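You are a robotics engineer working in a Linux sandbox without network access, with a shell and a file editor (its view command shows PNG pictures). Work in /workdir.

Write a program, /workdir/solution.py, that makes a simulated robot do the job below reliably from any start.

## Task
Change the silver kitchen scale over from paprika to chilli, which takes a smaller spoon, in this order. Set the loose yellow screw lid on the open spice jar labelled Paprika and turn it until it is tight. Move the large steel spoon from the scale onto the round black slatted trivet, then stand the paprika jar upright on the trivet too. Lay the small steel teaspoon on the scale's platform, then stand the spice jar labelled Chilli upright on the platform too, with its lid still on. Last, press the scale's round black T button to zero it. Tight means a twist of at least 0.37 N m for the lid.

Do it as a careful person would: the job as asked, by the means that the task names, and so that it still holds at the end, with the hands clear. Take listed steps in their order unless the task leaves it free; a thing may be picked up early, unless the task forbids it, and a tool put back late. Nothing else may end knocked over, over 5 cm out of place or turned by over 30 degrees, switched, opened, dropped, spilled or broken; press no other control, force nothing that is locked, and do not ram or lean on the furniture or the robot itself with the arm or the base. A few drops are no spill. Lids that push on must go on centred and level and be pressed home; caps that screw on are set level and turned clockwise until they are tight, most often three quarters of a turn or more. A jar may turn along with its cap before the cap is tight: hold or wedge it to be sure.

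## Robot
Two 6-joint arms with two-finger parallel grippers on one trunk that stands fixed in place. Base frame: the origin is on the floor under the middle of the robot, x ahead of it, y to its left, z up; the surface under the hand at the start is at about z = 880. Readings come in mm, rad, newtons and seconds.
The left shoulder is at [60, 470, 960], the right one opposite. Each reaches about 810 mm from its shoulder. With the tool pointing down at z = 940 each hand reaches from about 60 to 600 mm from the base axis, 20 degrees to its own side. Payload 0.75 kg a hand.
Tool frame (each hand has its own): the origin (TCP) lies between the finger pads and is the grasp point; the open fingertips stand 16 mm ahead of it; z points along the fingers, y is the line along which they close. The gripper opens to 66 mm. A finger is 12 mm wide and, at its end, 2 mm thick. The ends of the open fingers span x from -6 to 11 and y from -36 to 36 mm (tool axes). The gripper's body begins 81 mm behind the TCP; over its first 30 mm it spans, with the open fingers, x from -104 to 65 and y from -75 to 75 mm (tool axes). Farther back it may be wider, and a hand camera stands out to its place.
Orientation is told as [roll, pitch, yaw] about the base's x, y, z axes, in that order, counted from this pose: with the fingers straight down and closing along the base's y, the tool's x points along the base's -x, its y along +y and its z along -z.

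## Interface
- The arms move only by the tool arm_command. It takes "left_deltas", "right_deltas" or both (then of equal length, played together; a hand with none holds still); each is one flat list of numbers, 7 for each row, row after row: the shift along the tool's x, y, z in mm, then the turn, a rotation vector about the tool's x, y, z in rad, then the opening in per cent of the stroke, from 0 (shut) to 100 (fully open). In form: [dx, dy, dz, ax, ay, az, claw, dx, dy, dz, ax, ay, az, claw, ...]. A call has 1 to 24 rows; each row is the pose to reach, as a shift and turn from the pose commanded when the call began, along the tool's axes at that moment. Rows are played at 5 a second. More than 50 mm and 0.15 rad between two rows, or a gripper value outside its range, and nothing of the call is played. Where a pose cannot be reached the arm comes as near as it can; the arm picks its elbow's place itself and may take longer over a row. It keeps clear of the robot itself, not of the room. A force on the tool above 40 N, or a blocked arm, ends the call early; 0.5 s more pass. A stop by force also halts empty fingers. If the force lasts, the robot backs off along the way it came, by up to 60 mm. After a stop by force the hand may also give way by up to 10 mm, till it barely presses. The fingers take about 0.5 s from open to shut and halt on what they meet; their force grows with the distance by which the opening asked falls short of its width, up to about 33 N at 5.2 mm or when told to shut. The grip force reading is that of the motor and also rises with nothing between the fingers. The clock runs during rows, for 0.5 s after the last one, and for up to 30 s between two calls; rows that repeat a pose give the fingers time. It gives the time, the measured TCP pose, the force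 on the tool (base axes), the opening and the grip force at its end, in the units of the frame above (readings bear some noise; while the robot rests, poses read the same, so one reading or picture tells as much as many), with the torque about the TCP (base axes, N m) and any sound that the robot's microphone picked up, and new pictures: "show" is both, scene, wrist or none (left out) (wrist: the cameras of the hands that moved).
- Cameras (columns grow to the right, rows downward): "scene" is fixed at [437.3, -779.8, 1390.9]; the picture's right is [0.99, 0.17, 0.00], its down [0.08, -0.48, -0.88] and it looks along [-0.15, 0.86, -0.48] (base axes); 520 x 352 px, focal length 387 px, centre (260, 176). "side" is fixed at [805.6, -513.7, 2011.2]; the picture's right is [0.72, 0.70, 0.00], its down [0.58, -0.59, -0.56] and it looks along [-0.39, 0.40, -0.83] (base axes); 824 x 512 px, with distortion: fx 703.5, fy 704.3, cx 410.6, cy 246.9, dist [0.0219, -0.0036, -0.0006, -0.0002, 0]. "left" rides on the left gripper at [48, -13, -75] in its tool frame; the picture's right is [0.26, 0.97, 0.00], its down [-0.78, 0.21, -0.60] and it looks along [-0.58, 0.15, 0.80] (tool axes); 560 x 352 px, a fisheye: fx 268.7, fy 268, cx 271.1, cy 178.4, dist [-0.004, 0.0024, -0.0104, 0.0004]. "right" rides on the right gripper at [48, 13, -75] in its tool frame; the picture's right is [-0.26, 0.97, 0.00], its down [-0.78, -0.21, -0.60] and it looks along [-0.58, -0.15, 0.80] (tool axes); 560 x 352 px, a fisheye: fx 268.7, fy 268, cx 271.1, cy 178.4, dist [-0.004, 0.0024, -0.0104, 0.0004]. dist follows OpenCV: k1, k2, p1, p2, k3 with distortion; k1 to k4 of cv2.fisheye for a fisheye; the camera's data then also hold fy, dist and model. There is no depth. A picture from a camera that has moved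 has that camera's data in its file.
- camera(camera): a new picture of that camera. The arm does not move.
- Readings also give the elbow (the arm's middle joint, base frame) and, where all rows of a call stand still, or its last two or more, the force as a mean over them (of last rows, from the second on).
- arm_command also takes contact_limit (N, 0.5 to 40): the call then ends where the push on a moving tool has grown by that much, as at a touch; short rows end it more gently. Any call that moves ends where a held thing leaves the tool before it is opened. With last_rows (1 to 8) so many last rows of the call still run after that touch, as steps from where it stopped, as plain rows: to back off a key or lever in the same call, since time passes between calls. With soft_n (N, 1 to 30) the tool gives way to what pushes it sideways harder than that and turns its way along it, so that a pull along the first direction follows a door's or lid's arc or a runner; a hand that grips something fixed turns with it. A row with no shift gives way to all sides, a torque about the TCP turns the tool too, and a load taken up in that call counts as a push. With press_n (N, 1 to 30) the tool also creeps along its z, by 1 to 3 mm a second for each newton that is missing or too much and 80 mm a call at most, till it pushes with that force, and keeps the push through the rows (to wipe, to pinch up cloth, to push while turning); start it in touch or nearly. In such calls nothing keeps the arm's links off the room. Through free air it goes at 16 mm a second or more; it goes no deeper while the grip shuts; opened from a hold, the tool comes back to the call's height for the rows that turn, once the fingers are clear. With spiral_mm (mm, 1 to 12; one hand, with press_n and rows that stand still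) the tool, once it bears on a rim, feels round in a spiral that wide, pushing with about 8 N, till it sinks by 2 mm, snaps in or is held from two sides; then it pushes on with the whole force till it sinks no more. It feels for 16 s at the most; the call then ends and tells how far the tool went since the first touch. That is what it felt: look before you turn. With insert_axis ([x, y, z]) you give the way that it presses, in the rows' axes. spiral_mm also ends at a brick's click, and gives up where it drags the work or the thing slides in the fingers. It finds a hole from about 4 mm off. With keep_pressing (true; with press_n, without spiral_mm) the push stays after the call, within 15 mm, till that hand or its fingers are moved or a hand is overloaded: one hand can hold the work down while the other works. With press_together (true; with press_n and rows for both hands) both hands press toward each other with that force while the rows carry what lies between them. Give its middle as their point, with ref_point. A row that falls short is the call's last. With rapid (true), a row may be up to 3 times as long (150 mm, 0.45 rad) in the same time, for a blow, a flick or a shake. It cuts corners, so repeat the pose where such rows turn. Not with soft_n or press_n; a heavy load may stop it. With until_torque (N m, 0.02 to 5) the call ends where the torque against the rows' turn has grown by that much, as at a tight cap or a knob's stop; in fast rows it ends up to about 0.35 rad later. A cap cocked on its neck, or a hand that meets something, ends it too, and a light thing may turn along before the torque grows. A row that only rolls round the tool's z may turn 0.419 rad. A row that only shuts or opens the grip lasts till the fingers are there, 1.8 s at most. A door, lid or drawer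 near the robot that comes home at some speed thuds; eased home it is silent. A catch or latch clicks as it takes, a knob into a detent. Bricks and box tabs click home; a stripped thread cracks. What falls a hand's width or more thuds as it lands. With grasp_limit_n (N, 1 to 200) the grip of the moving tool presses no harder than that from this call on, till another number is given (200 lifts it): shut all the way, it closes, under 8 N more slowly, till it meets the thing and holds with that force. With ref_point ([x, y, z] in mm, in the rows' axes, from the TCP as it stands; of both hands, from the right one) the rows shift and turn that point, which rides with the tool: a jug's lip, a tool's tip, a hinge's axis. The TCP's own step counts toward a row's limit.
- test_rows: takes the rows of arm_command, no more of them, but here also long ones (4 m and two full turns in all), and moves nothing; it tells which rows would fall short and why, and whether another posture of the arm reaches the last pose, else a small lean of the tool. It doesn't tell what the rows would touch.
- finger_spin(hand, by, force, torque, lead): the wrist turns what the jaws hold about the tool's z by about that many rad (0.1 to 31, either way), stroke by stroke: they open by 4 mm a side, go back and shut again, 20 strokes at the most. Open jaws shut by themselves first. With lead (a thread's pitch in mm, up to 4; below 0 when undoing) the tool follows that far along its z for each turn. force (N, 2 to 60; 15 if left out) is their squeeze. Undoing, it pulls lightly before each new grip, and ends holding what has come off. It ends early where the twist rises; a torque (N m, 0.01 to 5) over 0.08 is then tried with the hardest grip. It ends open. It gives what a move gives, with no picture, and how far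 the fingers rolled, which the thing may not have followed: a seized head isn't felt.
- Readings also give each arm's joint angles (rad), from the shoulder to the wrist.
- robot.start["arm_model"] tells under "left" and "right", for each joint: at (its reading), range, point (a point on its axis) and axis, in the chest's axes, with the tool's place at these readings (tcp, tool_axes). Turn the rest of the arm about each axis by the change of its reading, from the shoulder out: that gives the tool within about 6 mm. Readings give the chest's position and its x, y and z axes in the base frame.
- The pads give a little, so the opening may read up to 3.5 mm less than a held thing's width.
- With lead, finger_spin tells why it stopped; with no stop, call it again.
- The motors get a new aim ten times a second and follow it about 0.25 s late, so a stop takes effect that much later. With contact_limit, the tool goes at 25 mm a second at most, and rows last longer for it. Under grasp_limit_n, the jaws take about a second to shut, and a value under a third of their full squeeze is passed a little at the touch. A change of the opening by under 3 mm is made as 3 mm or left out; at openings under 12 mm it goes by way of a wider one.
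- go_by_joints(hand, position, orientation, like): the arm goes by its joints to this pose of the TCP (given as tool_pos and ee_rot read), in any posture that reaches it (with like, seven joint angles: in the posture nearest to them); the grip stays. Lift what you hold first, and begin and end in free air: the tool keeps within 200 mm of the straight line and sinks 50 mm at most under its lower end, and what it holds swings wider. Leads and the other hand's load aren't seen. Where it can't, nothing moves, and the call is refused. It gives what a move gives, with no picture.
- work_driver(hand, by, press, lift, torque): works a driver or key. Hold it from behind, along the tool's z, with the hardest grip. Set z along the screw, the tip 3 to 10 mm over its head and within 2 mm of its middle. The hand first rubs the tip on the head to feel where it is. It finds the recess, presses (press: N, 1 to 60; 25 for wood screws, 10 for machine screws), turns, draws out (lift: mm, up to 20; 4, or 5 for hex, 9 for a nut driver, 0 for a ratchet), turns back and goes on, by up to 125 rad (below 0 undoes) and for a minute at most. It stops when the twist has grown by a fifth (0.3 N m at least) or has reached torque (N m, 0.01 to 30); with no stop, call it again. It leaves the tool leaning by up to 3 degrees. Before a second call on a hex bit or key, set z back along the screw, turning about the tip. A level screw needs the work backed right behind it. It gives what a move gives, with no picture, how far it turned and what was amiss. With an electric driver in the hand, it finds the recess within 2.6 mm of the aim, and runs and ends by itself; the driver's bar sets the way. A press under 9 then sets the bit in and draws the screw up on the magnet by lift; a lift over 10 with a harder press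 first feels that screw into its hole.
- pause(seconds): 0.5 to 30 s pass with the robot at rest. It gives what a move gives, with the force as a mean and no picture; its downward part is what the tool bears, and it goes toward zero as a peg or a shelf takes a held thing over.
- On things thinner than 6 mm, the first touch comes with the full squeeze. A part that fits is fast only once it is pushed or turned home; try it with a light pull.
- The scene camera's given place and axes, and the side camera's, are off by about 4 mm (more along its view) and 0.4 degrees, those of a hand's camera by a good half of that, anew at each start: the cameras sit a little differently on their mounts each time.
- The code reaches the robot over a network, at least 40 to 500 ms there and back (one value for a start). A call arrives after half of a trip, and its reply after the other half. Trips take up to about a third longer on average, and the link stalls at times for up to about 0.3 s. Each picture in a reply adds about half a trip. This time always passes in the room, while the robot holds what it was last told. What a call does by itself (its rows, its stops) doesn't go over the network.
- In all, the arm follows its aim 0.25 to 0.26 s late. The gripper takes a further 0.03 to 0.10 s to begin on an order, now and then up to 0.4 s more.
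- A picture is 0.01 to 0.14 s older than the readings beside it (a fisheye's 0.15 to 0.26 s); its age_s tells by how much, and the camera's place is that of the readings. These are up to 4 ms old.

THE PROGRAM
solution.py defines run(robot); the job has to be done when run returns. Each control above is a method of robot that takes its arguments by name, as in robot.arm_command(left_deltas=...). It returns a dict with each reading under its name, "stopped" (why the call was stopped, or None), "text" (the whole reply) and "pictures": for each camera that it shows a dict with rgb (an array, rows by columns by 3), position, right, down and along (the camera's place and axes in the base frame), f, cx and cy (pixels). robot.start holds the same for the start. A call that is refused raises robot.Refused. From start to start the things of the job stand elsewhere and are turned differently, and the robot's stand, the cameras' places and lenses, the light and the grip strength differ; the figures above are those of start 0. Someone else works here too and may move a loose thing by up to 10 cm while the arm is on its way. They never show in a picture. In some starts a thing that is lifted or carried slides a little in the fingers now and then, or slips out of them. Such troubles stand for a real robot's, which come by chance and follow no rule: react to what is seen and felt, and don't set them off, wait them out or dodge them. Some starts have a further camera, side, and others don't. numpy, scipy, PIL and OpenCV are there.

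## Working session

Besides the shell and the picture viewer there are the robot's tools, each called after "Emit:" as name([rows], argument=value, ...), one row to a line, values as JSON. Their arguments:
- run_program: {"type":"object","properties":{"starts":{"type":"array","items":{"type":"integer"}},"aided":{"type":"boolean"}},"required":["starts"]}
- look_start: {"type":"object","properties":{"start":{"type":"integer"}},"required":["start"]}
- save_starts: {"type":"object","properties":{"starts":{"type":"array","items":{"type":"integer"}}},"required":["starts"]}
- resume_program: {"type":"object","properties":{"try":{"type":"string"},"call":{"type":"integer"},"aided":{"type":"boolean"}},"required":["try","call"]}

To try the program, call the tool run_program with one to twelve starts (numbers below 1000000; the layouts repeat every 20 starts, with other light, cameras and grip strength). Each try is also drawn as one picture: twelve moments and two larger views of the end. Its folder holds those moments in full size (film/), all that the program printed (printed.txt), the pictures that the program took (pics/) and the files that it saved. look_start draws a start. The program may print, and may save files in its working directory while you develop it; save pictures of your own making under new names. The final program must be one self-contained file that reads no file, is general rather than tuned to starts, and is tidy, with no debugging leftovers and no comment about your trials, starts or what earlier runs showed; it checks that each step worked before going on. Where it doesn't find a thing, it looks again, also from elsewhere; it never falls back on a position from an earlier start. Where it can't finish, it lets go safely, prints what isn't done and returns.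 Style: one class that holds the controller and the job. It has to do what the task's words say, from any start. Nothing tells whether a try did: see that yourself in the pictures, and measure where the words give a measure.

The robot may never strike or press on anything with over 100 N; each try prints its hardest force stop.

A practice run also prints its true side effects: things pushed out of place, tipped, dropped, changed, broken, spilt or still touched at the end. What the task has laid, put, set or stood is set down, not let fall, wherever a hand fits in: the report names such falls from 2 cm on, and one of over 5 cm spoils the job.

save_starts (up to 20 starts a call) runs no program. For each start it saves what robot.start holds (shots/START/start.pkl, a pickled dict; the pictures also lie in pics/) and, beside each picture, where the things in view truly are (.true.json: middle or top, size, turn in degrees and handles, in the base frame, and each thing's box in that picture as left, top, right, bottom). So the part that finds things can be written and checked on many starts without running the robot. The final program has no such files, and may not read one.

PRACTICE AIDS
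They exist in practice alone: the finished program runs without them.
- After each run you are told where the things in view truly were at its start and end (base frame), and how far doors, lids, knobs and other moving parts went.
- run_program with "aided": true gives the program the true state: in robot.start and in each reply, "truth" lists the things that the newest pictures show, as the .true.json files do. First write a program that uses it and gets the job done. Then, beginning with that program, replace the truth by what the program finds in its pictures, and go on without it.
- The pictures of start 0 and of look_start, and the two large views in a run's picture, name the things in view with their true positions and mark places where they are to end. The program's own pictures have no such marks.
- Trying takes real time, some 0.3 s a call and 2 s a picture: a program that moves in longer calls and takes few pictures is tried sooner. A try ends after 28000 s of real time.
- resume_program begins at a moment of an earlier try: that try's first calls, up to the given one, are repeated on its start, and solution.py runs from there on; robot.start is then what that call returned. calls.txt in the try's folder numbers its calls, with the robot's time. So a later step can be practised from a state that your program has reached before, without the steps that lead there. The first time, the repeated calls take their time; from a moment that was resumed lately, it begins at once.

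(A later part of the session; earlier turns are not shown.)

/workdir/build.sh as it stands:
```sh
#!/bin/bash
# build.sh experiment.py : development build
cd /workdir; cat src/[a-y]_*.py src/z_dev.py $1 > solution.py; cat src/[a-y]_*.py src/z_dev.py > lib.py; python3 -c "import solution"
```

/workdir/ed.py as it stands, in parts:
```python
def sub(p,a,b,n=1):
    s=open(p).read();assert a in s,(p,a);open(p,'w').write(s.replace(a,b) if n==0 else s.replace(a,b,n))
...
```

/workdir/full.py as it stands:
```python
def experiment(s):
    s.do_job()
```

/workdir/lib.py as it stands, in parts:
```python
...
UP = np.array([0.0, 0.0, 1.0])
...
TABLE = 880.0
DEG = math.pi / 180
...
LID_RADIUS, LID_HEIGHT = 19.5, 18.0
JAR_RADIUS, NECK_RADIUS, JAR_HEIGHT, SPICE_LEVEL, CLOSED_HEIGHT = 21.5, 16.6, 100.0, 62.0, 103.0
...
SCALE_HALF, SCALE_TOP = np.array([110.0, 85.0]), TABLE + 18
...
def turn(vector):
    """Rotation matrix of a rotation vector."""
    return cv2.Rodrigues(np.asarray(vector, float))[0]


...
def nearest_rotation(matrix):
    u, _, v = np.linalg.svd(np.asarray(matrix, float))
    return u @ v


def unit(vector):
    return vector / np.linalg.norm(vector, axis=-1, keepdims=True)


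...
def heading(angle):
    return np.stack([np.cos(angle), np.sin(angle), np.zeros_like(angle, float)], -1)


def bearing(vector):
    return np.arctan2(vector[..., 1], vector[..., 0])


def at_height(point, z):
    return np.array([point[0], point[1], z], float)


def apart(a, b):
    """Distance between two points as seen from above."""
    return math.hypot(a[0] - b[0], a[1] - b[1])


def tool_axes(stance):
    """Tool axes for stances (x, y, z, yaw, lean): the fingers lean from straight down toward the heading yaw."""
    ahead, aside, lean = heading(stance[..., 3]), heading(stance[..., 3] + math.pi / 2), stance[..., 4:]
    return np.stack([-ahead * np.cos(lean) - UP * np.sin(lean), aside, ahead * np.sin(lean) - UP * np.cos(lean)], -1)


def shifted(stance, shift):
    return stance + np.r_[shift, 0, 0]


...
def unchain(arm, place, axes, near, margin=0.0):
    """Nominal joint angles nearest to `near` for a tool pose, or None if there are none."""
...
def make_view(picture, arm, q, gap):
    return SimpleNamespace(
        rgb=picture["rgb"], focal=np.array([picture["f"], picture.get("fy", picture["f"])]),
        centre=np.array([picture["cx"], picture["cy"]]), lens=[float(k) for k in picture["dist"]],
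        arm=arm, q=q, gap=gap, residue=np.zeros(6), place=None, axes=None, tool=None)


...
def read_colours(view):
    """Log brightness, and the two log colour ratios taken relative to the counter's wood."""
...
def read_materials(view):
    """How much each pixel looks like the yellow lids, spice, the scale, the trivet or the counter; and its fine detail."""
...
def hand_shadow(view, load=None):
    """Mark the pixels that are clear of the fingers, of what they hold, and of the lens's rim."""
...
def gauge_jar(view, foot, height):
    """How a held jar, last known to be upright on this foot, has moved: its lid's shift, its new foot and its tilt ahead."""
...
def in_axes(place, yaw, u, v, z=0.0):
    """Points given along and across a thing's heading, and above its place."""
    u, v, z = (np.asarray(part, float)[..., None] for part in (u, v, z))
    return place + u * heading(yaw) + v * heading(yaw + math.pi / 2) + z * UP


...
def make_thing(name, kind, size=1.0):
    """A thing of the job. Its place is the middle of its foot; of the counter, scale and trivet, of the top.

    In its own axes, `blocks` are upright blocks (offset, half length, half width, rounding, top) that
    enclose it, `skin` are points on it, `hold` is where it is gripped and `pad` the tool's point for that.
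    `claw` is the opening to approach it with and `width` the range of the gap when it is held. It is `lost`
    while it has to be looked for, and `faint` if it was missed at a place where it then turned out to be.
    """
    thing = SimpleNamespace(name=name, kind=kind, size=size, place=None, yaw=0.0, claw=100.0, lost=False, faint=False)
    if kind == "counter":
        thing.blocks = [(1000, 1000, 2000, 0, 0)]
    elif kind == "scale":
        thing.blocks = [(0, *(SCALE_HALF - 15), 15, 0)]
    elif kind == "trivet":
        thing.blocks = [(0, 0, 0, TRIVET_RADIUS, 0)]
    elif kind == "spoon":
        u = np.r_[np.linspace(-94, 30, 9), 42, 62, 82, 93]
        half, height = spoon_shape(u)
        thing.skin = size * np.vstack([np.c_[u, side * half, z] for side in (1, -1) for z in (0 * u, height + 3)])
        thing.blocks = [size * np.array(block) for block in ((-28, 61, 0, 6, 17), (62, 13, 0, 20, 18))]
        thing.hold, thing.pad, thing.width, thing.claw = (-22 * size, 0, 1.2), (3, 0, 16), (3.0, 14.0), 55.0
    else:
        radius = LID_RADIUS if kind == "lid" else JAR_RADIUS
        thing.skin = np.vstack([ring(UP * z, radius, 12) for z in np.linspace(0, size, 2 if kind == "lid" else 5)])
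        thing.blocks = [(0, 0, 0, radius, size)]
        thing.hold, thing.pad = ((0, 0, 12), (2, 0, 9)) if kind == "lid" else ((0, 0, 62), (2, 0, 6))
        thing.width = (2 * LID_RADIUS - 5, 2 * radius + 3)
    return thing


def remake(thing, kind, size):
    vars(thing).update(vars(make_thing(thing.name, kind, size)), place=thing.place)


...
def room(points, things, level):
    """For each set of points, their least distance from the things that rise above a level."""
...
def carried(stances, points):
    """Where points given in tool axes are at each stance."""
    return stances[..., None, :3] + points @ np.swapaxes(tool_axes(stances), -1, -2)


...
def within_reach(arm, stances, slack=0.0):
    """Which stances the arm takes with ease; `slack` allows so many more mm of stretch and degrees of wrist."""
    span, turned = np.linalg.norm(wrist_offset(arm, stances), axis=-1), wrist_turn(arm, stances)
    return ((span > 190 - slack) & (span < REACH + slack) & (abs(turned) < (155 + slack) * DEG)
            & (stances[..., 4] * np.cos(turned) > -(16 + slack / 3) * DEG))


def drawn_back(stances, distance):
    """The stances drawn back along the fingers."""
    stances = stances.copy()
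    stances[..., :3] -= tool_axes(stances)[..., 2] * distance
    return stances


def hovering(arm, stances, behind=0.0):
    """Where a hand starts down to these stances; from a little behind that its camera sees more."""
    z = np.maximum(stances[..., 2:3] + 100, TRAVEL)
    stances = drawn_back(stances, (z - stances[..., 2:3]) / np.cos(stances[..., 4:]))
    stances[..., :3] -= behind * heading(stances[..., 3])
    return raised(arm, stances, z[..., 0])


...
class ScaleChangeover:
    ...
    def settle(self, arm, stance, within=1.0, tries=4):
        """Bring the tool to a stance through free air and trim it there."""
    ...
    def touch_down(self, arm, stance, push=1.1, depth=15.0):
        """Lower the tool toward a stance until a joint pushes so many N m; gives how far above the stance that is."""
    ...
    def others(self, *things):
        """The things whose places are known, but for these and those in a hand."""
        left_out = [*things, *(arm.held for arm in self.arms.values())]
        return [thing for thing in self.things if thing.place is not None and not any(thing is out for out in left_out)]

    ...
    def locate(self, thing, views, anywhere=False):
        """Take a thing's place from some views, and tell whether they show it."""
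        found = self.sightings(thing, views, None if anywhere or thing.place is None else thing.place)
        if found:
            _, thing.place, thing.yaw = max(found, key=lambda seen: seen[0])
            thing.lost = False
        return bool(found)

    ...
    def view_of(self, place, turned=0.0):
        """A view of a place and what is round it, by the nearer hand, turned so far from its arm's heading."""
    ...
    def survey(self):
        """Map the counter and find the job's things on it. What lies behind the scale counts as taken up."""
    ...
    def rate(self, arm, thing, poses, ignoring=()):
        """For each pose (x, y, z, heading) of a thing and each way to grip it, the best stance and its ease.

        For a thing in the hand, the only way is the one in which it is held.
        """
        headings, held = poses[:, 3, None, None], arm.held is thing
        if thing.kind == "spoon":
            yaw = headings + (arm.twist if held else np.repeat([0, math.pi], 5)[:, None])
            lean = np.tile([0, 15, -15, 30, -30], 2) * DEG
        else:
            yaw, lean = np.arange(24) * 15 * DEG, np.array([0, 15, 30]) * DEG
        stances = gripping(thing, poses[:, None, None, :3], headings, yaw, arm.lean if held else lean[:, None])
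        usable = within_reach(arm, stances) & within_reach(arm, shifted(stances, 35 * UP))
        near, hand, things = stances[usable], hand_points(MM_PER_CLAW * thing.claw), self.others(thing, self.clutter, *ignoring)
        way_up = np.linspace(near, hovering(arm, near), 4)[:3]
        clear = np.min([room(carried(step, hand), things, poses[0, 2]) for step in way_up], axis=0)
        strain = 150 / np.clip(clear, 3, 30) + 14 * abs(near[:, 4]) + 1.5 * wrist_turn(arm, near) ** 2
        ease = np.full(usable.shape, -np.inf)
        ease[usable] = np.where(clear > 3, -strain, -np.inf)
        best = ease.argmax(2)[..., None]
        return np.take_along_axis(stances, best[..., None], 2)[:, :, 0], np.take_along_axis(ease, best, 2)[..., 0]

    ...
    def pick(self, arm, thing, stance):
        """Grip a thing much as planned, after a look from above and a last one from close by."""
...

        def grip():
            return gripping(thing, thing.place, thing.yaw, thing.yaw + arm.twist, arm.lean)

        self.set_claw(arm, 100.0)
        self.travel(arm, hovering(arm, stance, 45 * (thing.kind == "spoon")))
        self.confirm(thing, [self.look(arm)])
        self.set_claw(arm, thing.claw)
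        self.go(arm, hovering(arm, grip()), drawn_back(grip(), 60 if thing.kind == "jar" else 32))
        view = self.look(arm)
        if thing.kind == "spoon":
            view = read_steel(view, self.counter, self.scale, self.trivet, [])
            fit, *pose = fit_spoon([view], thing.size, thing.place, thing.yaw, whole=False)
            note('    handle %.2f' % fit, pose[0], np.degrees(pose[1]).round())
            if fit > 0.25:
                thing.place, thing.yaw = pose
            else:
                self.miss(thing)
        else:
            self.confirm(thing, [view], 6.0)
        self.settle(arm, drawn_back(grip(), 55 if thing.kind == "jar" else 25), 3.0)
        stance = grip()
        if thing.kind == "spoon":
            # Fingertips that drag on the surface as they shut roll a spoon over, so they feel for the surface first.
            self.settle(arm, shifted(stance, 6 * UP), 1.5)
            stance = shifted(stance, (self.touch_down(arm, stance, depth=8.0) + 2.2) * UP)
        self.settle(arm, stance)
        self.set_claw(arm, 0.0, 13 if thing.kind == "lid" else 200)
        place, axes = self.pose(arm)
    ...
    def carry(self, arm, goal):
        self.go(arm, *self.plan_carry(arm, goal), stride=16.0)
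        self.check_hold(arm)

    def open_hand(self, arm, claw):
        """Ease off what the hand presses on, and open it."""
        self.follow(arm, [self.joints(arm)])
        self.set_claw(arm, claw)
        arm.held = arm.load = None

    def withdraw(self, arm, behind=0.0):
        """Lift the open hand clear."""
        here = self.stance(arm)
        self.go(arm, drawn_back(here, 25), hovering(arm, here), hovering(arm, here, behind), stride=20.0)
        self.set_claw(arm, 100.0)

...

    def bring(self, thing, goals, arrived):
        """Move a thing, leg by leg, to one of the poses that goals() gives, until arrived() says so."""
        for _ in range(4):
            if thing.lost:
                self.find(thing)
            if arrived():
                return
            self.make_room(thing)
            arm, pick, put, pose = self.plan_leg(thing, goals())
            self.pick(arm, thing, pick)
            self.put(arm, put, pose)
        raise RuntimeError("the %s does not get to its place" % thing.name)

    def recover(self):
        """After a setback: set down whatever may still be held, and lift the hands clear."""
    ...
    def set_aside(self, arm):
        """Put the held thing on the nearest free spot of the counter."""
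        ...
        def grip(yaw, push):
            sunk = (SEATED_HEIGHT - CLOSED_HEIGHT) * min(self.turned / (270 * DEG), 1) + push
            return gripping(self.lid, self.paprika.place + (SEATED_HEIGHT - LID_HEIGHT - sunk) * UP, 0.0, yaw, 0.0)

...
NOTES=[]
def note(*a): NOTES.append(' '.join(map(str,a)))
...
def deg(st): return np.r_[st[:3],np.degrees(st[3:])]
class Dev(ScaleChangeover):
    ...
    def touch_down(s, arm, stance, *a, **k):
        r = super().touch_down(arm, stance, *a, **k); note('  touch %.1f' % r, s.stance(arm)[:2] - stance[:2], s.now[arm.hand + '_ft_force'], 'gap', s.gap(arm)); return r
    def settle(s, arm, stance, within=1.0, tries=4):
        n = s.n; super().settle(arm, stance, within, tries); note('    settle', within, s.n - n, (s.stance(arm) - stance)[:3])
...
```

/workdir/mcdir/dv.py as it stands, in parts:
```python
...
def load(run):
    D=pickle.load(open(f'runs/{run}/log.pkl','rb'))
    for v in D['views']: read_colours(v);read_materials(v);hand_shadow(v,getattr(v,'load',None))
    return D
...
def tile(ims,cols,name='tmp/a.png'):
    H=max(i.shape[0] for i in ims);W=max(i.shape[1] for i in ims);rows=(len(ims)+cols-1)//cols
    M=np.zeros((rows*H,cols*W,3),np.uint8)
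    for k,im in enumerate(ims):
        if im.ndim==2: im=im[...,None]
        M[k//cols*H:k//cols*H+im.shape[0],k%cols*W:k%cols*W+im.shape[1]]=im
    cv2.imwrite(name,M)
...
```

Emit:
resume_program(try="023_start405", call=240, aided=true)

```text
start 405: the program ran to its end; ended at 426 s after 2 calls; force stops 0; side effects: spice chilli is still touched; spice chilli/cap is still touched; picture: runs/028_start405/film.png
truly, at the start (base frame, mm): spice jar middle [362.0, 177.0, 948.0], turned -35.0 degrees; spoon middle [487.0, 194.0, 907.0], turned 93.0 degrees; trivet middle [283.0, -200.0, 889.0], turned -20.0 degrees; teaspoon middle [253.0, 174.0, 887.0], turned -111.0 degrees; kitchen scale pan top [438.0, 200.0, 898.0], turned -90.0 degrees; spice jar middle [295.0, -13.0, 930.0], turned 112.0 degrees; kitchen scale tare button middle [334.0, 145.0, 899.0], slid to -0.0 (shut 0.0, open 2.0); kitchen scale middle [420.0, 200.0, 889.0], turned -90.0 degrees; lid middle [295.0, -13.0, 974.0], turned 112.0 degrees; lid middle [280.0, 70.0, 889.0], turned -90.0 degrees; beef short rib middle [456.0, -717.0, 907.0], turned 10.0 degrees; steel stone dish middle [555.0, 440.0, 895.0], turned -90.0 degrees; lime middle [650.0, -394.0, 924.0], turned -87.0 degrees; lime middle [664.0, -471.0, 925.0], turned -90.0 degrees; beef short rib middle [470.0, -800.0, 907.0], turned 12.0 degrees
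truly, at the end (base frame, mm): spice jar middle [263.0, -182.0, 948.0], turned 42.0 degrees; spoon middle [303.0, -202.0, 907.0], turned 72.0 degrees; trivet middle [283.0, -200.0, 889.0], turned -20.0 degrees; teaspoon middle [455.0, 215.0, 905.0], turned -47.0 degrees; kitchen scale pan top [439.0, 205.0, 898.0], turned -91.0 degrees; spice jar middle [433.0, 169.0, 949.0], turned 115.0 degrees; kitchen scale tare button middle [334.0, 152.0, 899.0], slid to -0.0 (shut 0.0, open 2.0); lid middle [420.0, 185.0, 989.0], turned 115.0 degrees; kitchen scale middle [421.0, 205.0, 889.0], turned -91.0 degrees; lid middle [263.0, -182.0, 993.0], turned 106.0 degrees; pitted cherry middle [665.0, 35.0, 916.0], turned 70.0 degrees; pitted cherry middle [682.0, 57.0, 916.0], turned -13.0 degrees; cherry stone middle [554.0, 431.0, 887.0], turned 145.0 degrees; cherry stone middle [544.0, 436.0, 887.0], turned -43.0 degrees; cherry stone middle [568.0, 424.0, 887.0], turned -27.0 degrees; pitted cherry middle [664.0, 7.0, 916.0], turned 9.0 degrees
truly, parts that move: kitchen scale tare button slides from 0 (shut) to 2 (open) mm: -0 at the start, -0 to -0 on the way, -0 at the end
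{'clock': 426.0, 'left_tool_pos': [423.3, 177.8, 988.6], 'left_ee_rot': [0.019, -0.024, -0.751], 'left_ft_force': [-2.7, -0.5, 5.1], 'left_moment': [-0.54, -0.14, -0.05], 'left_finger_gap': 37.7, 'left_finger_force': 27.8, 'left_joint angles': [0.686, 0.367, 0.0, 1.307, -0.017, 1.445, -0.065], 'left_elbow': [185.9, 367.0, 1219.0], "left joints allow a turn about the tool's z of": [2.967, -2.967]}
left {'name': 'spice jar', 'centre': [263.0, -182.0, 948.0], 'size': [43.0, 43.0, 100.0], 'yaw': 42.0, 'tilt': 0, 'foot_top_z': [898.0, 998.0]}
left {'name': 'spice jar', 'centre': [433.0, 169.0, 949.0], 'size': [43.0, 43.0, 100.0], 'yaw': 115.0, 'tilt': 28, 'foot_top_z': [893.0, 1005.0]}
left {'name': 'lid', 'centre': [420.0, 185.0, 989.0], 'size': [39.0, 39.0, 18.0], 'yaw': 115.0, 'tilt': 28, 'foot_top_z': [970.0, 1007.0]}
left {'name': 'lid', 'centre': [263.0, -182.0, 993.0], 'size': [39.0, 39.0, 18.0], 'yaw': 106.0, 'tilt': 0, 'foot_top_z': [984.0, 1002.0]}
scene {'name': 'spice jar', 'centre': [263.0, -182.0, 948.0], 'size': [43.0, 43.0, 100.0], 'yaw': 42.0, 'tilt': 0, 'foot_top_z': [898.0, 998.0]}
scene {'name': 'spice jar', 'centre': [433.0, 169.0, 949.0], 'size': [43.0, 43.0, 100.0], 'yaw': 115.0, 'tilt': 28, 'foot_top_z': [893.0, 1005.0]}
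scene {'name': 'lid', 'centre': [420.0, 185.0, 989.0], 'size': [39.0, 39.0, 18.0], 'yaw': 115.0, 'tilt': 28, 'foot_top_z': [970.0, 1007.0]}
scene {'name': 'lid', 'centre': [263.0, -182.0, 993.0], 'size': [39.0, 39.0, 18.0], 'yaw': 106.0, 'tilt': 0, 'foot_top_z': [984.0, 1002.0]}
```

```bash
cd /workdir; cat e8.py; echo ------; cat e7.py; echo -----; cat base_exp.py; cat ed.py; ls runs/02[5-8]*/pics; cat runs/023_start405/pics/278_left.json
```

```text
def experiment(s):
    s.survey();th=s.chilli
    for k,(dl,dz) in enumerate(((20,10),(-20,10),(12,0),(-12,33),(25,12),(15,33),(-25,5),(0,12))):
        if k%2==0: goals=np.array([[*in_axes(s.trivet.place,s.trivet.yaw,u,10),0] for u in (0,10)])
        else: goals=s.free_poses(th,(330,-40),40)
        arm,pk,pt,pose=s.plan_leg(th,goals)
        if dl<0 and pk[4]<.2: pk[4]=pt[4]=15*DEG
        if dl>0: pk[4]=pt[4]=0
        st=pk.copy();st[4]+=dl*DEG
        try:
            th.hold=(0,0,62+dz);s.pick(arm,th,gripping(th,th.place,th.yaw,st[3],st[4]));th.hold=(0,0,62)
            s.go(arm,shifted(s.stance(arm),(22+dz)*UP))
            nom=gripping(th,th.place,th.yaw,pk[3],pk[4])
            arm.load=(in_axes(th.place,th.yaw,*th.skin.T)-nom[:3])@tool_axes(nom);arm.lean=pk[4]
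            n=len(NOTES);cl=lib_clear(18+dz)
            s.put(arm,pt,pose)
        except RuntimeError as e:
            print('ERR',e);th.hold=(0,0,62)
            try: s.recover()
            except RuntimeError as e: print('ERR2',e)
        lib_clear(18)
        print(k,dl,dz,arm.hand,[l.strip()[:22] for l in NOTES[n:] if 'slid' in l or 'touch' in l],(th.place-pose[:3]),th.lost)
        if th.lost: break
def lib_clear(c):
    globals()['CLEARANCE']=float(c)
------
def experiment(s):
    s.survey()
    arm=s.arms['left'];sp=s.spoon
    here=np.array([[*sp.place,sp.yaw]])
    stops=s.free_poses(sp,(s.counter.place[0]+140,60),120)
    pk,pe=s.rate(arm,sp,here);pt,te=s.rate(arm,sp,stops)
    e=pe+te+np.minimum(s.elbow_room(sp,stops),70)[:,None];k,g=np.unravel_index(e.argmax(),e.shape)
    s.pick(arm,sp,pk[0,g]);s.put(arm,pt[k,g],stops[k]);home=stops[k]
    for th in (s.spoon,s.teaspoon):
      home=np.r_[th.place,th.yaw]
      for off in (3.0,-5.0):
        for u in (5,-22,-42):
          for mode in ('full','soft'):
            try:
                th.hold=(u*th.size,0,2.0 if u>0 else 1.0)
                pk,pe=s.rate(arm,th,np.array([[*th.place,th.yaw]]));st=pk[0,pe[0].argmax()];tw=st[3]-th.yaw
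                s.set_claw(arm,55.0);s.travel(arm,drawn_back(st,40))
                v=read_steel(s.look(arm),s.counter,s.scale,s.trivet,[]);f,th.place,th.yaw=fit_spoon([v],th.size,th.place,th.yaw,whole=False)
                g=gripping(th,in_axes(th.place,th.yaw,0,off),th.yaw,th.yaw+tw,st[4])
                s.settle(arm,drawn_back(g,20),3.0);s.settle(arm,g)
                err=turn(-th.yaw*UP)@(s.stance(arm)-g)[:3]
                if mode=='full': s.set_claw(arm,0.0,200)
                else: s.set_claw(arm,0.0,7)
                g0=s.gap(arm),s.now['left_finger_force']
                s.go(arm,shifted(g,25*UP),shifted(g,[20,20,25]),shifted(g,[-20,-20,25]),shifted(g,25*UP))
                s.call('pause',seconds=8);g1=s.gap(arm)
                s.snap(arm)
                print(th.name,'off',off,'u',u,mode,'err',err,'lean',np.degrees(st[4]).round(),'gap',g0,g1)
                b=gripping(th,home[:3],home[3],home[3]+tw,st[4])
                s.go(arm,shifted(b,15*UP),shifted(b,1*UP),stride=12.0,free=False);s.open_hand(arm,55.0);th.place,th.yaw=home[:3],home[3];s.withdraw(arm,45)
                if not s.locate(th,[s.look(arm)]): s.find(th)
            except RuntimeError as e: print('ERR',e)
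-----
import numpy as np, pickle, time
from scipy.spatial.transform import Rotation as Rot
np.set_printoptions(precision=2,suppress=True,linewidth=170)
DOWN=np.diag([-1.,1.,-1.])
def rpy(r,p,y): return Rot.from_euler('xyz',[r,p,y],degrees=True).as_matrix()@DOWN
class X:
    def __init__(s,robot):
        s.r=robot; s.last=robot.start; s.log=[('start',robot.start)]; s.grip={'left':100,'right':100}
    def call(s,name,tag='',**k):
        o=getattr(s.r,name)(**k); s.log.append((tag or name,o))
        if 'left_tool_pos' in o: s.last=o
        return o
    def pose(s,h):
        return np.array(s.last[h+'_tool_pos']),Rot.from_euler('xyz',s.last[h+'_ee_rot']).as_matrix()@DOWN
    def rows(s,h,p,R,step=40,ast=0.13,n=None,hold=0):
        p0,R0=s.pose(h); d=R0.T@(np.array(p)-p0); w=Rot.from_matrix(R0.T@R).as_rotvec()
        n=n or int(max(1,np.ceil(np.linalg.norm(d)/step),np.ceil(np.linalg.norm(w)/ast)))
        return [list(d*k/n)+list(w*k/n)+[s.grip[h]] for k in list(range(1,n+1))+[n]*hold]
    def move(s,h,p,R,show='none',tag='',step=40,hold=1,**k):
        rows=s.rows(h,p,R,step,hold=hold)
        while len(rows)>24:
            s.call('arm_command',**{h+'_deltas':[float(v) for r in rows[:20] for v in r]})
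            rows=s.rows(h,p,R,step,hold=hold)
        o=s.call('arm_command',tag,show=show,**{h+'_deltas':[float(v) for r in rows for v in r]},**k)
        p1,R1=s.pose(h)
        print(tag,h,'t',o['clock'],'err',p1-p,np.degrees(Rot.from_matrix(R1@R.T).as_rotvec()),'F',o[h+'_ft_force'],o[h+'_moment'],o['stopped'])
        return o
    def save(s): pickle.dump(s.log,open('log.pkl','wb'))
def sub(p,a,b,n=1):
    s=open(p).read();assert a in s,(p,a);open(p,'w').write(s.replace(a,b) if n==0 else s.replace(a,b,n))
def cut(p,a,b,new):
    s=open(p).read();i=s.index(a);j=s.index(b,i+1) if b else len(s);open(p,'w').write(s[:i]+new+s[j:])
G,S,T,C,W,J,Z=('/workdir/src/'+n+'.py' for n in ('a_geom','a_see','a_things','b_ctrl','c_world','d_job','z_dev'))
runs/025_start405/pics:
275_left.json
275_left.png
276_scene.json
276_scene.png

runs/026_start405/pics:
277_left.json
277_left.png
278_scene.json
278_scene.png

runs/027_start405/pics:
278_left.json
278_left.png
279_scene.json
279_scene.png

runs/028_start405/pics:
279_left.json
279_left.png
280_scene.json
280_scene.png
{"position": [379.6, 202.7, 1061.5], "right": [0.4709, 0.8819, 0.021], "down": [0.6856, -0.3808, 0.6204], "along": [0.5551, -0.2778, -0.784], "f": 268.7, "cx": 271.1, "cy": 178.4, "fy": 268.0, "dist": [-0.004, 0.0024, -0.0104, 0.0004], "model": "fisheye", "age_s": 0.204}
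```

```bash
cd /workdir; cat > t53.py <<'E'
from dv import *
D=load('024_start405');arm=D['arms']['left']
def mk(path,gap):
    j=json.load(open(path+'.json'));j['rgb']=cv2.imread(path+'.png')[:,:,::-1].copy()
    v=make_view(j,arm,None,gap);v.axes=nearest_rotation(np.array([j[k] for k in('right','down','along')]).T)
    R=v.axes@arm.camera_axes.T;v.place=np.array(j['position']);v.tool=v.place-R@arm.camera_place,R
    read_colours(v);read_materials(v);hand_shadow(v);return v
if __name__=='__main__':
  ims=[]
  for p in ('runs/023_start405/pics/278_left','runs/026_start405/pics/277_left','runs/028_start405/pics/279_left','runs/027_start405/pics/278_left'):
    v=mk(p,37.5);pl,R=v.tool;foot=pl+R@[2,0,6]-62*UP
    sh,f,t=gauge_jar(v,foot,103);print(p,sh,f-foot,np.degrees(t))
    ims+=[v.rgb[:,130:430,::-1],np.dstack([(v.yellow[:,130:430]*255).astype(np.uint8)]*3)]
  tile(ims,4)
E
python3 t53.py
```

```text
runs/023_start405/pics/278_left 36.27047862681591 [ 20.5 -21.2 -32.8] -14.500000000000243
runs/026_start405/pics/277_left 22.77942303460411 [  4.8  -3.8 -22.6] -2.200000000000358
runs/028_start405/pics/279_left 27.60468747362483 [ 15.2 -13.2 -24.9] -13.60000000000025
runs/027_start405/pics/278_left 1.1171630288937373 [ 1.1 -1.7 -0.8] -1.6000000000003638
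```

View /workdir/tmp/a.png

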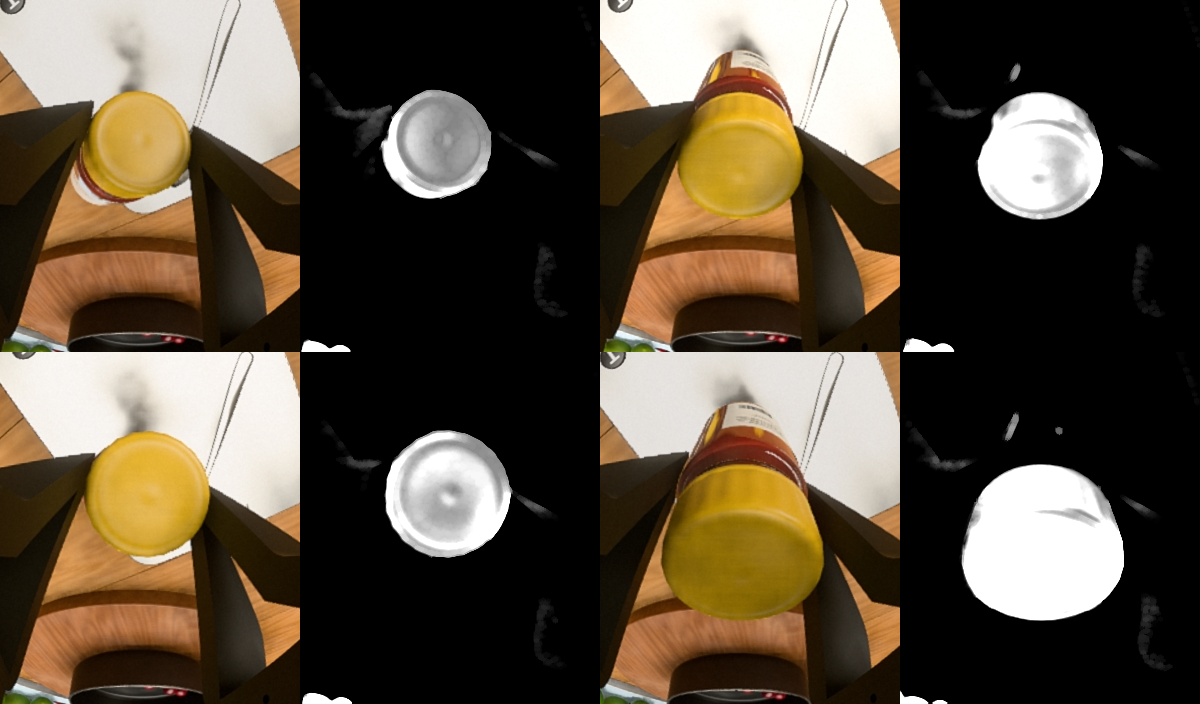

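```bash
cd /workdir; cp -r src old/src_028; python3 - <<'E'
from ed import *
sub(T,'''        thing.width = (2 * LID_RADIUS - 5, 2 * radius + 3)
''','''        thing.width = (2 * LID_RADIUS - 5, 2 * radius + 3)
    if kind == "fallen jar":
        thing.skin, thing.hold = (points @ turn([0, -math.pi / 2, 0]) + [-size / 2, 0, JAR_RADIUS]
                                  for points in (thing.skin, thing.hold))
        thing.blocks = [(0, size / 2 - 10, JAR_RADIUS - 10, 10, 2 * JAR_RADIUS)]
''')
sub(T,"(z - stances[..., 2:3]) / np.cos(stances[..., 4:]))","(z - stances[..., 2:3]) / np.maximum(np.cos(stances[..., 4:]), 0.8))")
E
cat > t54.py <<'E'
from dv import *
D=load('024_start405');arm=D['arms']['left']
print(np.degrees(arm.range), np.degrees(arm.at))
th=make_thing('x','fallen jar',103.);print(th.skin[:12].mean(0),th.skin[-12:].mean(0),th.hold)
# which (turned, lean) are truly reachable
for dist in (300,400,500):
  print('dist',dist)
  for lean in range(-90,91,15):
    row=''
    for t in range(-180,181,15):
        b=-50*DEG;p=arm.point[1]+dist*heading(b);p[2]=TABLE+66
        st=np.r_[p,b+t*DEG,lean*DEG];w=within_reach(arm,st)
        q=unchain(arm,p,tool_axes(st),np.array([b,0.3,1.3,0,1.4,0]),0.03)
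        row+=('#' if q is not None else '!') if w else ('o' if q is not None else '.')
    print('%4d'%lean,row)
E
./build.sh full.py; python3 t54.py
```

```text
[[-175.  175.]
 [-104.   70.]
 [   2.  178.]
 [-175.  175.]
 [-105.  126.]
 [-175.  175.]] [49.2  0.6 80.6  0.1 99.5 49.2]
[-51.5  -0.   21.5] [51.5 -0.  21.5] [10.5  0.  21.5]
dist 300
 -90 .oo#ooooo.......ooooo#oo.
 -75 .oo##ooooo.....ooooo##oo.
 -60 .o###ooooooooooooooo###o.
 -45 .#####ooooooooooooo#####.
 -30 .o######ooooooooo######o.
 -15 .o#####################o.
   0 .o#####################o.
  15 .o#####################o.
  30 .oooo###############oooo.
  45 .oooooo###########oooooo.
  60 .ooooooo###ooo###ooooooo.
  75 ...ooooo##ooooo##ooooo...
  90 ....ooooo#ooooo#ooooo....
dist 400
 -90 .####ooo.........ooo####.
 -75 .####oooo.......oooo####.
 -60 .#####oooo.....oooo#####.
 -45 .o#####ooooo.ooooo#####o.
 -30 .o######ooooooooo######o.
 -15 .o#####################o.
   0 .o#####################o.
  15 .o#####################o.
  30 .oooo###############oooo.
  45 .ooooo#############ooooo.
  60 ...oooo###########oooo...
  75 ....oooo#########oooo....
  90 .....ooo#########ooo.....
dist 500
 -90 .o####oo.........oo####o.
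 -75 .o####oo.........oo####o.
 -60 .o####oo.........oo####o.
 -45 .o#####oo.......oo#####o.
 -30 .o######oo.....oo######o.
 -15 .o#####################o.
   0 .o#####################o.
  15 .o#####################o.
  30 ...oo###############oo...
  45 ....oo#############oo....
  60 .....oo###########oo.....
  75 .....oo###########oo.....
  90 .....oo###########oo.....
```

```bash
cd /workdir; python3 - <<'E'
from ed import *
sub(W,'''        else:
            yaw, lean = np.arange(24) * 15 * DEG, np.array([0, 15, 30]) * DEG
''','''        elif thing.kind == "fallen jar":
            yaw, lean = headings + np.repeat([0, math.pi], 3)[:, None], np.array([-15, -30, -45, 45, 52, 60]) * DEG
        else:
            yaw, lean = np.arange(24) * 15 * DEG, np.array([0, 15, 30]) * DEG
''')
sub(W,'''        strain = 150''','''        clear = np.minimum(clear, carried(near, hand[hand[:, 2] < -60])[..., 2].min(-1, initial=np.inf) - poses[0, 2])
        strain = 150''')
sub(W,'drawn_back(grip(), 60 if thing.kind == "jar" else 32)','drawn_back(grip(), 60 if "jar" in thing.kind else 32)')
sub(W,'drawn_back(grip(), 55 if thing.kind == "jar" else 25)','drawn_back(grip(), 55 if "jar" in thing.kind else 25)')
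sub(W,'''    def bring(self''','''    def stand_up(self, jar):
        """Take a jar that has fallen over across its body, from the lid's end, and stand it on the counter."""
        here, grips = np.array([[*jar.place, jar.yaw]]), []
        for arm in self.arms.values():
            stances, ease = self.rate(arm, jar, here)
            grips += [(ease[0, k] + 30 * abs(stance[4]), arm, stance) for k, stance in enumerate(stances[0])]
        ease, arm, stance = max(grips, key=lambda grip: grip[0])
        note('STAND UP', arm.hand, deg(stance), ease)
        if not np.isfinite(ease):
            jar.lost = True
            raise RuntimeError("no hand has room to lift the fallen %s" % jar.name)
        self.pick(arm, jar, stance)
        arm.lean += math.cos(arm.twist) * 90 * DEG
        remake(jar, "jar", jar.size)
        self.set_aside(arm)

    def bring(self''')
E
cat > e9.py <<'E'
def true_jar(s,th):
    T=s.now.get('truth') or []
    jars=[t for t in T if t['name']=='spice jar'];lids=[t for t in T if t['name']=='lid']
    if not jars or not lids: return None
    j=min(jars,key=lambda t:apart(t['centre'],th.place));c=np.array(j['centre'])
    l=np.array(min(lids,key=lambda t:np.linalg.norm(t['centre']-c))['centre'])
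    if np.linalg.norm(l-c)>55: return None
    return c,unit(l-c),j['tilt']
def lay(s,th,pose):
    f=make_thing(th.name,'fallen jar',th.size);opts=[]
    things=s.things;s.things=[t for t in things if t is not th]
    for arm in s.arms.values():
        st,e=s.rate(arm,f,pose[None])
        for k in range(st.shape[1]):
            if np.isfinite(e[0,k]):
                tw=st[0,k,3]-pose[3];lean=st[0,k,4]+math.cos(tw)*90*DEG
                arm.held,arm.lean=th,lean
                pk,pe=s.rate(arm,th,np.array([[*th.place,0]]));arm.held=None
                opts.append((e[0,k]+pe[0,0],arm,pk[0,0],st[0,k]))
    s.things=things
    e,arm,pk,pt=max(opts,key=lambda o:o[0],default=(-np.inf,0,0,0))
    if not np.isfinite(e): return False
    note('LAY',arm.hand,deg(pk),deg(pt))
    th.faint=True
    s.pick(arm,th,pk);s.carry(arm,pt);s.settle(arm,shifted(pt,12*UP),2.0);s.touch_down(arm,pt);s.open_hand(arm,100.0);s.withdraw(arm)
    remake(th,'fallen jar',th.size);th.place,th.yaw=pose[:3],pose[3]
    return True
def experiment(s):
    s.survey();th=s.chilli;rng=np.random.default_rng(int(s.trivet.place[0]))
    old=s.sightings
    def sightings(thing,views,around):
        if thing.kind!='fallen jar': return old(thing,views,around)
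        t=true_jar(s,thing)
        return [(2,thing.place,thing.yaw)] if t is None else [(2,at_height(t[0]+1.5*t[1],TABLE if t[0][2]<910 else SCALE_TOP),bearing(t[1]))]
    s.sightings=sightings
    for k in range(6):
        for _ in range(40):
            yaw=rng.uniform(-math.pi,math.pi)
            if k%3==0: p=np.array([s.counter.place[0]+rng.uniform(80,220),rng.uniform(-150,100),TABLE])
            elif k%3==1: p=s.trivet.place+np.r_[rng.uniform(-20,20,2),0]
            else: p=s.scale.place+np.r_[rng.uniform(-50,50,2),0]
            pose=np.r_[p,yaw];f=make_thing('x','fallen jar',103.)
            if room(in_axes(p,yaw,*f.skin.T),s.others(th),p[2])>12 and lay(s,th,pose): break
        else: print(k,'no place');continue
        try:
            for turned in (0,1.2,-1.2):
                v=s.view_of(th.place,turned);v.tag='fallen';s.locate(th,[v])
            print(k,'laid',deg(np.r_[pose,0])[:4],'lies',th.place,np.degrees(th.yaw).round())
            s.stand_up(th);print('   stood',[l for l in NOTES if l.startswith('STAND')][-1],[l for l in NOTES if l.startswith('  touch')][-1][:14],th.place,true_jar(s,th))
        except RuntimeError as e:
            print('   ERR',e)
            try: s.recover()
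            except RuntimeError as e: print('ERR2',e)
            if th.kind!='jar' or th.lost: break
E
./build.sh e9.py
```

```text
(no output)
```

Emit:
run_program(starts=[408,410], aided=true)

```text
start 408: the program ran to its end; ended at 235 s after 123 calls; force stops 0; side effects: spice chilli tipped; spice chilli is still touched; picture: runs/029_start408/film.png
truly, at the start (base frame, mm): spice jar middle [365.0, 201.0, 948.0], turned 76.0 degrees; spoon middle [421.0, 290.0, 907.0], turned -161.0 degrees; trivet middle [291.0, -241.0, 889.0], turned 74.0 degrees; teaspoon middle [254.0, 346.0, 887.0], turned 70.0 degrees; kitchen scale pan top [438.0, 250.0, 898.0], turned -90.0 degrees; spice jar middle [302.0, -30.0, 930.0], turned 71.0 degrees; kitchen scale tare button middle [334.0, 195.0, 899.0], slid to -0.0 (shut 0.0, open 2.0); kitchen scale middle [420.0, 250.0, 889.0], turned -90.0 degrees; lid middle [280.0, 120.0, 889.0], turned -90.0 degrees; lid middle [302.0, -30.0, 974.0], turned 71.0 degrees; beef short rib middle [456.0, -667.0, 907.0], turned 10.0 degrees; steel stone dish middle [555.0, 490.0, 895.0], turned -90.0 degrees; beef short rib middle [470.0, -750.0, 907.0], turned 12.0 degrees; white enamel dish middle [470.0, -750.0, 902.0], turned -78.0 degrees; lime middle [664.0, -421.0, 925.0], turned -90.0 degrees; parsley bunch middle [700.0, -641.0, 1077.0], turned -90.0 degrees
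truly, at the end (base frame, mm): spice jar middle [365.0, 201.0, 948.0], turned 76.0 degrees; spoon middle [421.0, 290.0, 907.0], turned -161.0 degrees; trivet middle [291.0, -241.0, 889.0], turned 74.0 degrees; teaspoon middle [254.0, 346.0, 887.0], turned 70.0 degrees; kitchen scale pan top [438.0, 250.0, 898.0], turned -90.0 degrees; spice jar middle [271.0, -362.0, 1073.0], turned 96.0 degrees; kitchen scale tare button middle [334.0, 195.0, 899.0], slid to -0.0 (shut 0.0, open 2.0); lid middle [313.0, -350.0, 1084.0], turned 96.0 degrees; kitchen scale middle [420.0, 250.0, 889.0], turned -90.0 degrees; lid middle [280.0, 120.0, 889.0], turned -90.0 degrees; steel stone dish middle [555.0, 490.0, 895.0], turned -90.0 degrees; beef short rib middle [456.0, -667.0, 907.0], turned 10.0 degrees; lime middle [650.0, -344.0, 924.0], turned -87.0 degrees; lime middle [664.0, -421.0, 925.0], turned -90.0 degrees; lime middle [684.0, -292.0, 925.0], turned -92.0 degrees
truly, parts that move: kitchen scale tare button slides from 0 (shut) to 2 (open) mm: -0 at the start, -0 to -0 on the way, -0 at the end
0 laid [317.5 -85.7 880.  124.4] lies [320.2 -78.7 880. ] 122.0
   stood STAND UP left [313.1 -67.5 907.2 302.3  45. ] 7.403963477422721   touch 0.4 [- [312.  -70.6 880. ] (array([311., -69., 930.]), array([0., 0., 1.]), 0)
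1 laid [ 297.  -255.9  898.    77.5] lies [ 289.3 -252.5  898. ] 78.0
   ERR the hand has no room to stand the chilli jar upright
ERR2 there is no way to carry the chilli jar
Traceback (most recent call last):
  File "solution.py", line 1896, in run
    experiment(s)
    ~~~~~~~~~~^^^
  File "solution.py", line 1949, in experiment
    if room(in_axes(p,yaw,*f.skin.T),s.others(th),p[2])>12 and lay(s,th,pose): break
                                                               ~~~^^^^^^^^^^^
  File "solution.py", line 1931, in lay
    s.pick(arm,th,pk);s.carry(arm,pt);s.settle(arm,shifted(pt,12*UP),2.0);s.touch_down(arm,pt);s.open_hand(arm,100.0);s.withdraw(arm)
    ~~~~~~^^^^^^^^^^^
  File "solution.py", line 1448, in pick
    self.travel(arm, hovering(arm, stance, 45 * (thing.kind == "spoon")))
    ~~~~~~~~~~~^^^^^^^^^^^^^^^^^^^^^^^^^^^^^^^^^^^^^^^^^^^^^^^^^^^^^^^^^^
  File "solution.py", line 1112, in travel
    self.go(arm, raised(arm, here, max(here[2], TRAVEL)), raised(arm, stance, max(stance[2], TRAVEL)), stance)
    ~~~~~~~^^^^^^^^^^^^^^^^^^^^^^^^^^^^^^^^^^^^^^^^^^^^^^^^^^^^^^^^^^^^^^^^^^^^^^^^^^^^^^^^^^^^^^^^^^^^^^^^^^^
  File "solution.py", line 1080, in go
    self.follow(arm, self.joint_path(arm, stances, stride))
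                     ~~~~~~~~~~~~~~~^^^^^^^^^^^^^^^^^^^^^^
  File "solution.py", line 1072, in joint_path
    raise RuntimeError("a pose is out of the %s arm's reach" % arm.hand)
RuntimeError: a pose is out of the left arm's reach

start 410: the program ran to its end; ended at 162 s after 68 calls; force stops 0; side effects: spice chilli tipped; picture: runs/029_start410/film.png
truly, at the start (base frame, mm): spice jar middle [473.0, 197.0, 948.0], turned 86.0 degrees; spoon middle [471.0, 266.0, 907.0], turned 175.0 degrees; trivet middle [386.0, -241.0, 889.0], turned -71.0 degrees; teaspoon middle [291.0, 238.0, 887.0], turned -76.0 degrees; kitchen scale pan top [488.0, 200.0, 898.0], turned -90.0 degrees; spice jar middle [350.0, -59.0, 930.0], turned 111.0 degrees; kitchen scale tare button middle [384.0, 145.0, 899.0], slid to -0.0 (shut 0.0, open 2.0); lid middle [350.0, -59.0, 974.0], turned 111.0 degrees; lid middle [330.0, 70.0, 889.0], turned -90.0 degrees; kitchen scale middle [470.0, 200.0, 889.0], turned -90.0 degrees; cherry stone middle [594.0, 424.0, 887.0], turned 4.0 degrees; cherry stone middle [604.0, 418.0, 887.0], turned -168.0 degrees; cherry stone middle [594.0, 436.0, 887.0], turned -43.0 degrees; cherry stone middle [604.0, 431.0, 887.0], turned 145.0 degrees; cherry stone middle [593.0, 448.0, 887.0], turned -90.0 degrees; steel stone dish middle [605.0, 440.0, 895.0], turned -90.0 degrees
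truly, at the end (base frame, mm): spice jar middle [473.0, 197.0, 948.0], turned 86.0 degrees; spoon middle [471.0, 266.0, 907.0], turned 175.0 degrees; trivet middle [386.0, -241.0, 889.0], turned -71.0 degrees; teaspoon middle [291.0, 238.0, 887.0], turned -76.0 degrees; kitchen scale pan top [488.0, 200.0, 898.0], turned -90.0 degrees; spice jar middle [468.0, 63.0, 901.0], turned 159.0 degrees; kitchen scale tare button middle [384.0, 145.0, 899.0], slid to -0.0 (shut 0.0, open 2.0); lid middle [452.0, 21.0, 901.0], turned 159.0 degrees; lid middle [330.0, 70.0, 889.0], turned -90.0 degrees; kitchen scale middle [470.0, 200.0, 889.0], turned -90.0 degrees; pitted cherry middle [715.0, 34.0, 916.0], turned 70.0 degrees; pitted cherry middle [714.0, 7.0, 916.0], turned 8.0 degrees; pitted cherry middle [720.0, -16.0, 916.0], turned 37.0 degrees; pitted cherry middle [732.0, 56.0, 916.0], turned -13.0 degrees; pitted cherry middle [737.0, 30.0, 916.0], turned -64.0 degrees; pitted cherry middle [742.0, 2.0, 916.0], turned -40.0 degrees
truly, parts that move: kitchen scale tare button slides from 0 (shut) to 2 (open) mm: -0 at the start, -0 to -0 on the way, -0 at the end
0 laid [ 450.    48.1  880.  -110.8] lies [462.4  61.6 880. ] -113.0
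   ERR there is no way to carry the chilli jar
ERR2 there is no way to carry the chilli jar
Traceback (most recent call last):
  File "solution.py", line 1896, in run
    experiment(s)
    ~~~~~~~~~~^^^
  File "solution.py", line 1949, in experiment
    if room(in_axes(p,yaw,*f.skin.T),s.others(th),p[2])>12 and lay(s,th,pose): break
                                                               ~~~^^^^^^^^^^^
  File "solution.py", line 1931, in lay
    s.pick(arm,th,pk);s.carry(arm,pt);s.settle(arm,shifted(pt,12*UP),2.0);s.touch_down(arm,pt);s.open_hand(arm,100.0);s.withdraw(arm)
    ~~~~~~^^^^^^^^^^^
  File "solution.py", line 1474, in pick
    self.check_hold(arm)
    ~~~~~~~~~~~~~~~^^^^^
  File "solution.py", line 1438, in check_hold
    raise RuntimeError("the %s is not properly in the hand" % arm.held.name)
RuntimeError: the chilli jar is not properly in the hand
```

```bash
cd /workdir; for r in 029_start408 029_start410; do echo == $r; grep -nE "^(LAY|STAND|  carry|  touch|    slid|  !!)" runs/$r/notes.txt | cut -c1-170; done; python3 - <<'E'
from dv import *
ims=[]
for r in ('029_start408','029_start410'):
    D=load(r)
    for i,v in enumerate(D['views']):
        if v.tag=='fallen' or (v.held and r.endswith('408')): 
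            im=v.rgb[:,:,::-1].copy();cv2.putText(im,'%s %d'%(r[-3:],i),(5,20),0,.6,(255,255,255),2);ims.append(cv2.resize(im,None,fx=.7,fy=.7,interpolation=cv2.INTER_AREA))
tile(ims,3)
E
```

```text
== 029_start408
8:LAY left [308.3 -29.  944.8  30.  -45. ] [310.  -74.7 907.2 304.4  45. ]
15:  carry 27 gap 41.2 z 959.0 964.0 mid [305.3 -15.6 963.7  -5.3  -8.2] 0.4s
23:  touch -3.6 [0.3 0.2] [-5.3, 15.4, 6.8] gap 41.2
27:STAND UP left [313.1 -67.5 907.2 302.3  45. ] 7.403963477422721
32:  carry 29 gap 41.9 z 925.0 967.0 mid [254.4   5.7 955.3   7.2  21.6] 0.4s
35:    slid 1.4 tilt 2.6
41:  touch 0.4 [-0.6 -1.2] [16.7, -16.6, 13.5] gap 41.9
44:LAY right [307.4 -73.2 945.5  30.   75. ] [ 300.1 -242.2  924.8   77.5  -15. ]
51:  carry 19 gap 38.6 z 967.0 985.0 mid [ 306.7 -154.9  984.7   53.7   30.2] 0.0s
61:  touch -11.0 [-0.7 -0.4] [1.0, 3.7, 13.8] gap 38.6
65:STAND UP right [ 292.1 -238.8  924.8   78.4  -15. ] -1.199254822837946
70:  carry 25 gap 42.2 z 943.0 968.0 mid [ 350.1 -339.3  956.    57.5    7.4] 0.5s
73:    slid 18.0 tilt 14.6
74:LAY left [ 287.9 -247.4  963.5  285.    75. ] [467.6 234.3 924.8  15.8 -15. ]
== 029_start410
8:LAY right [354.  -57.  944.8 330.  -45. ] [445.3  35.7 907.2  69.2  45. ]
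15:  carry 29 gap 41.9 z 965.0 970.0 mid [369.3 -30.2 969.6  11.3  -7.4] 0.5s
20:  touch 1.6 [ 2.  -1.4] [4.8, 1.1, 8.3] gap 37.6
24:STAND UP right [457.3  49.3 907.2  67.5  45. ] 7.2792592747323255
29:LAY right [460.3  58.  946.7  60.   60. ] [ 386.2 -231.1  923.7 -106.1  -30. ]
```

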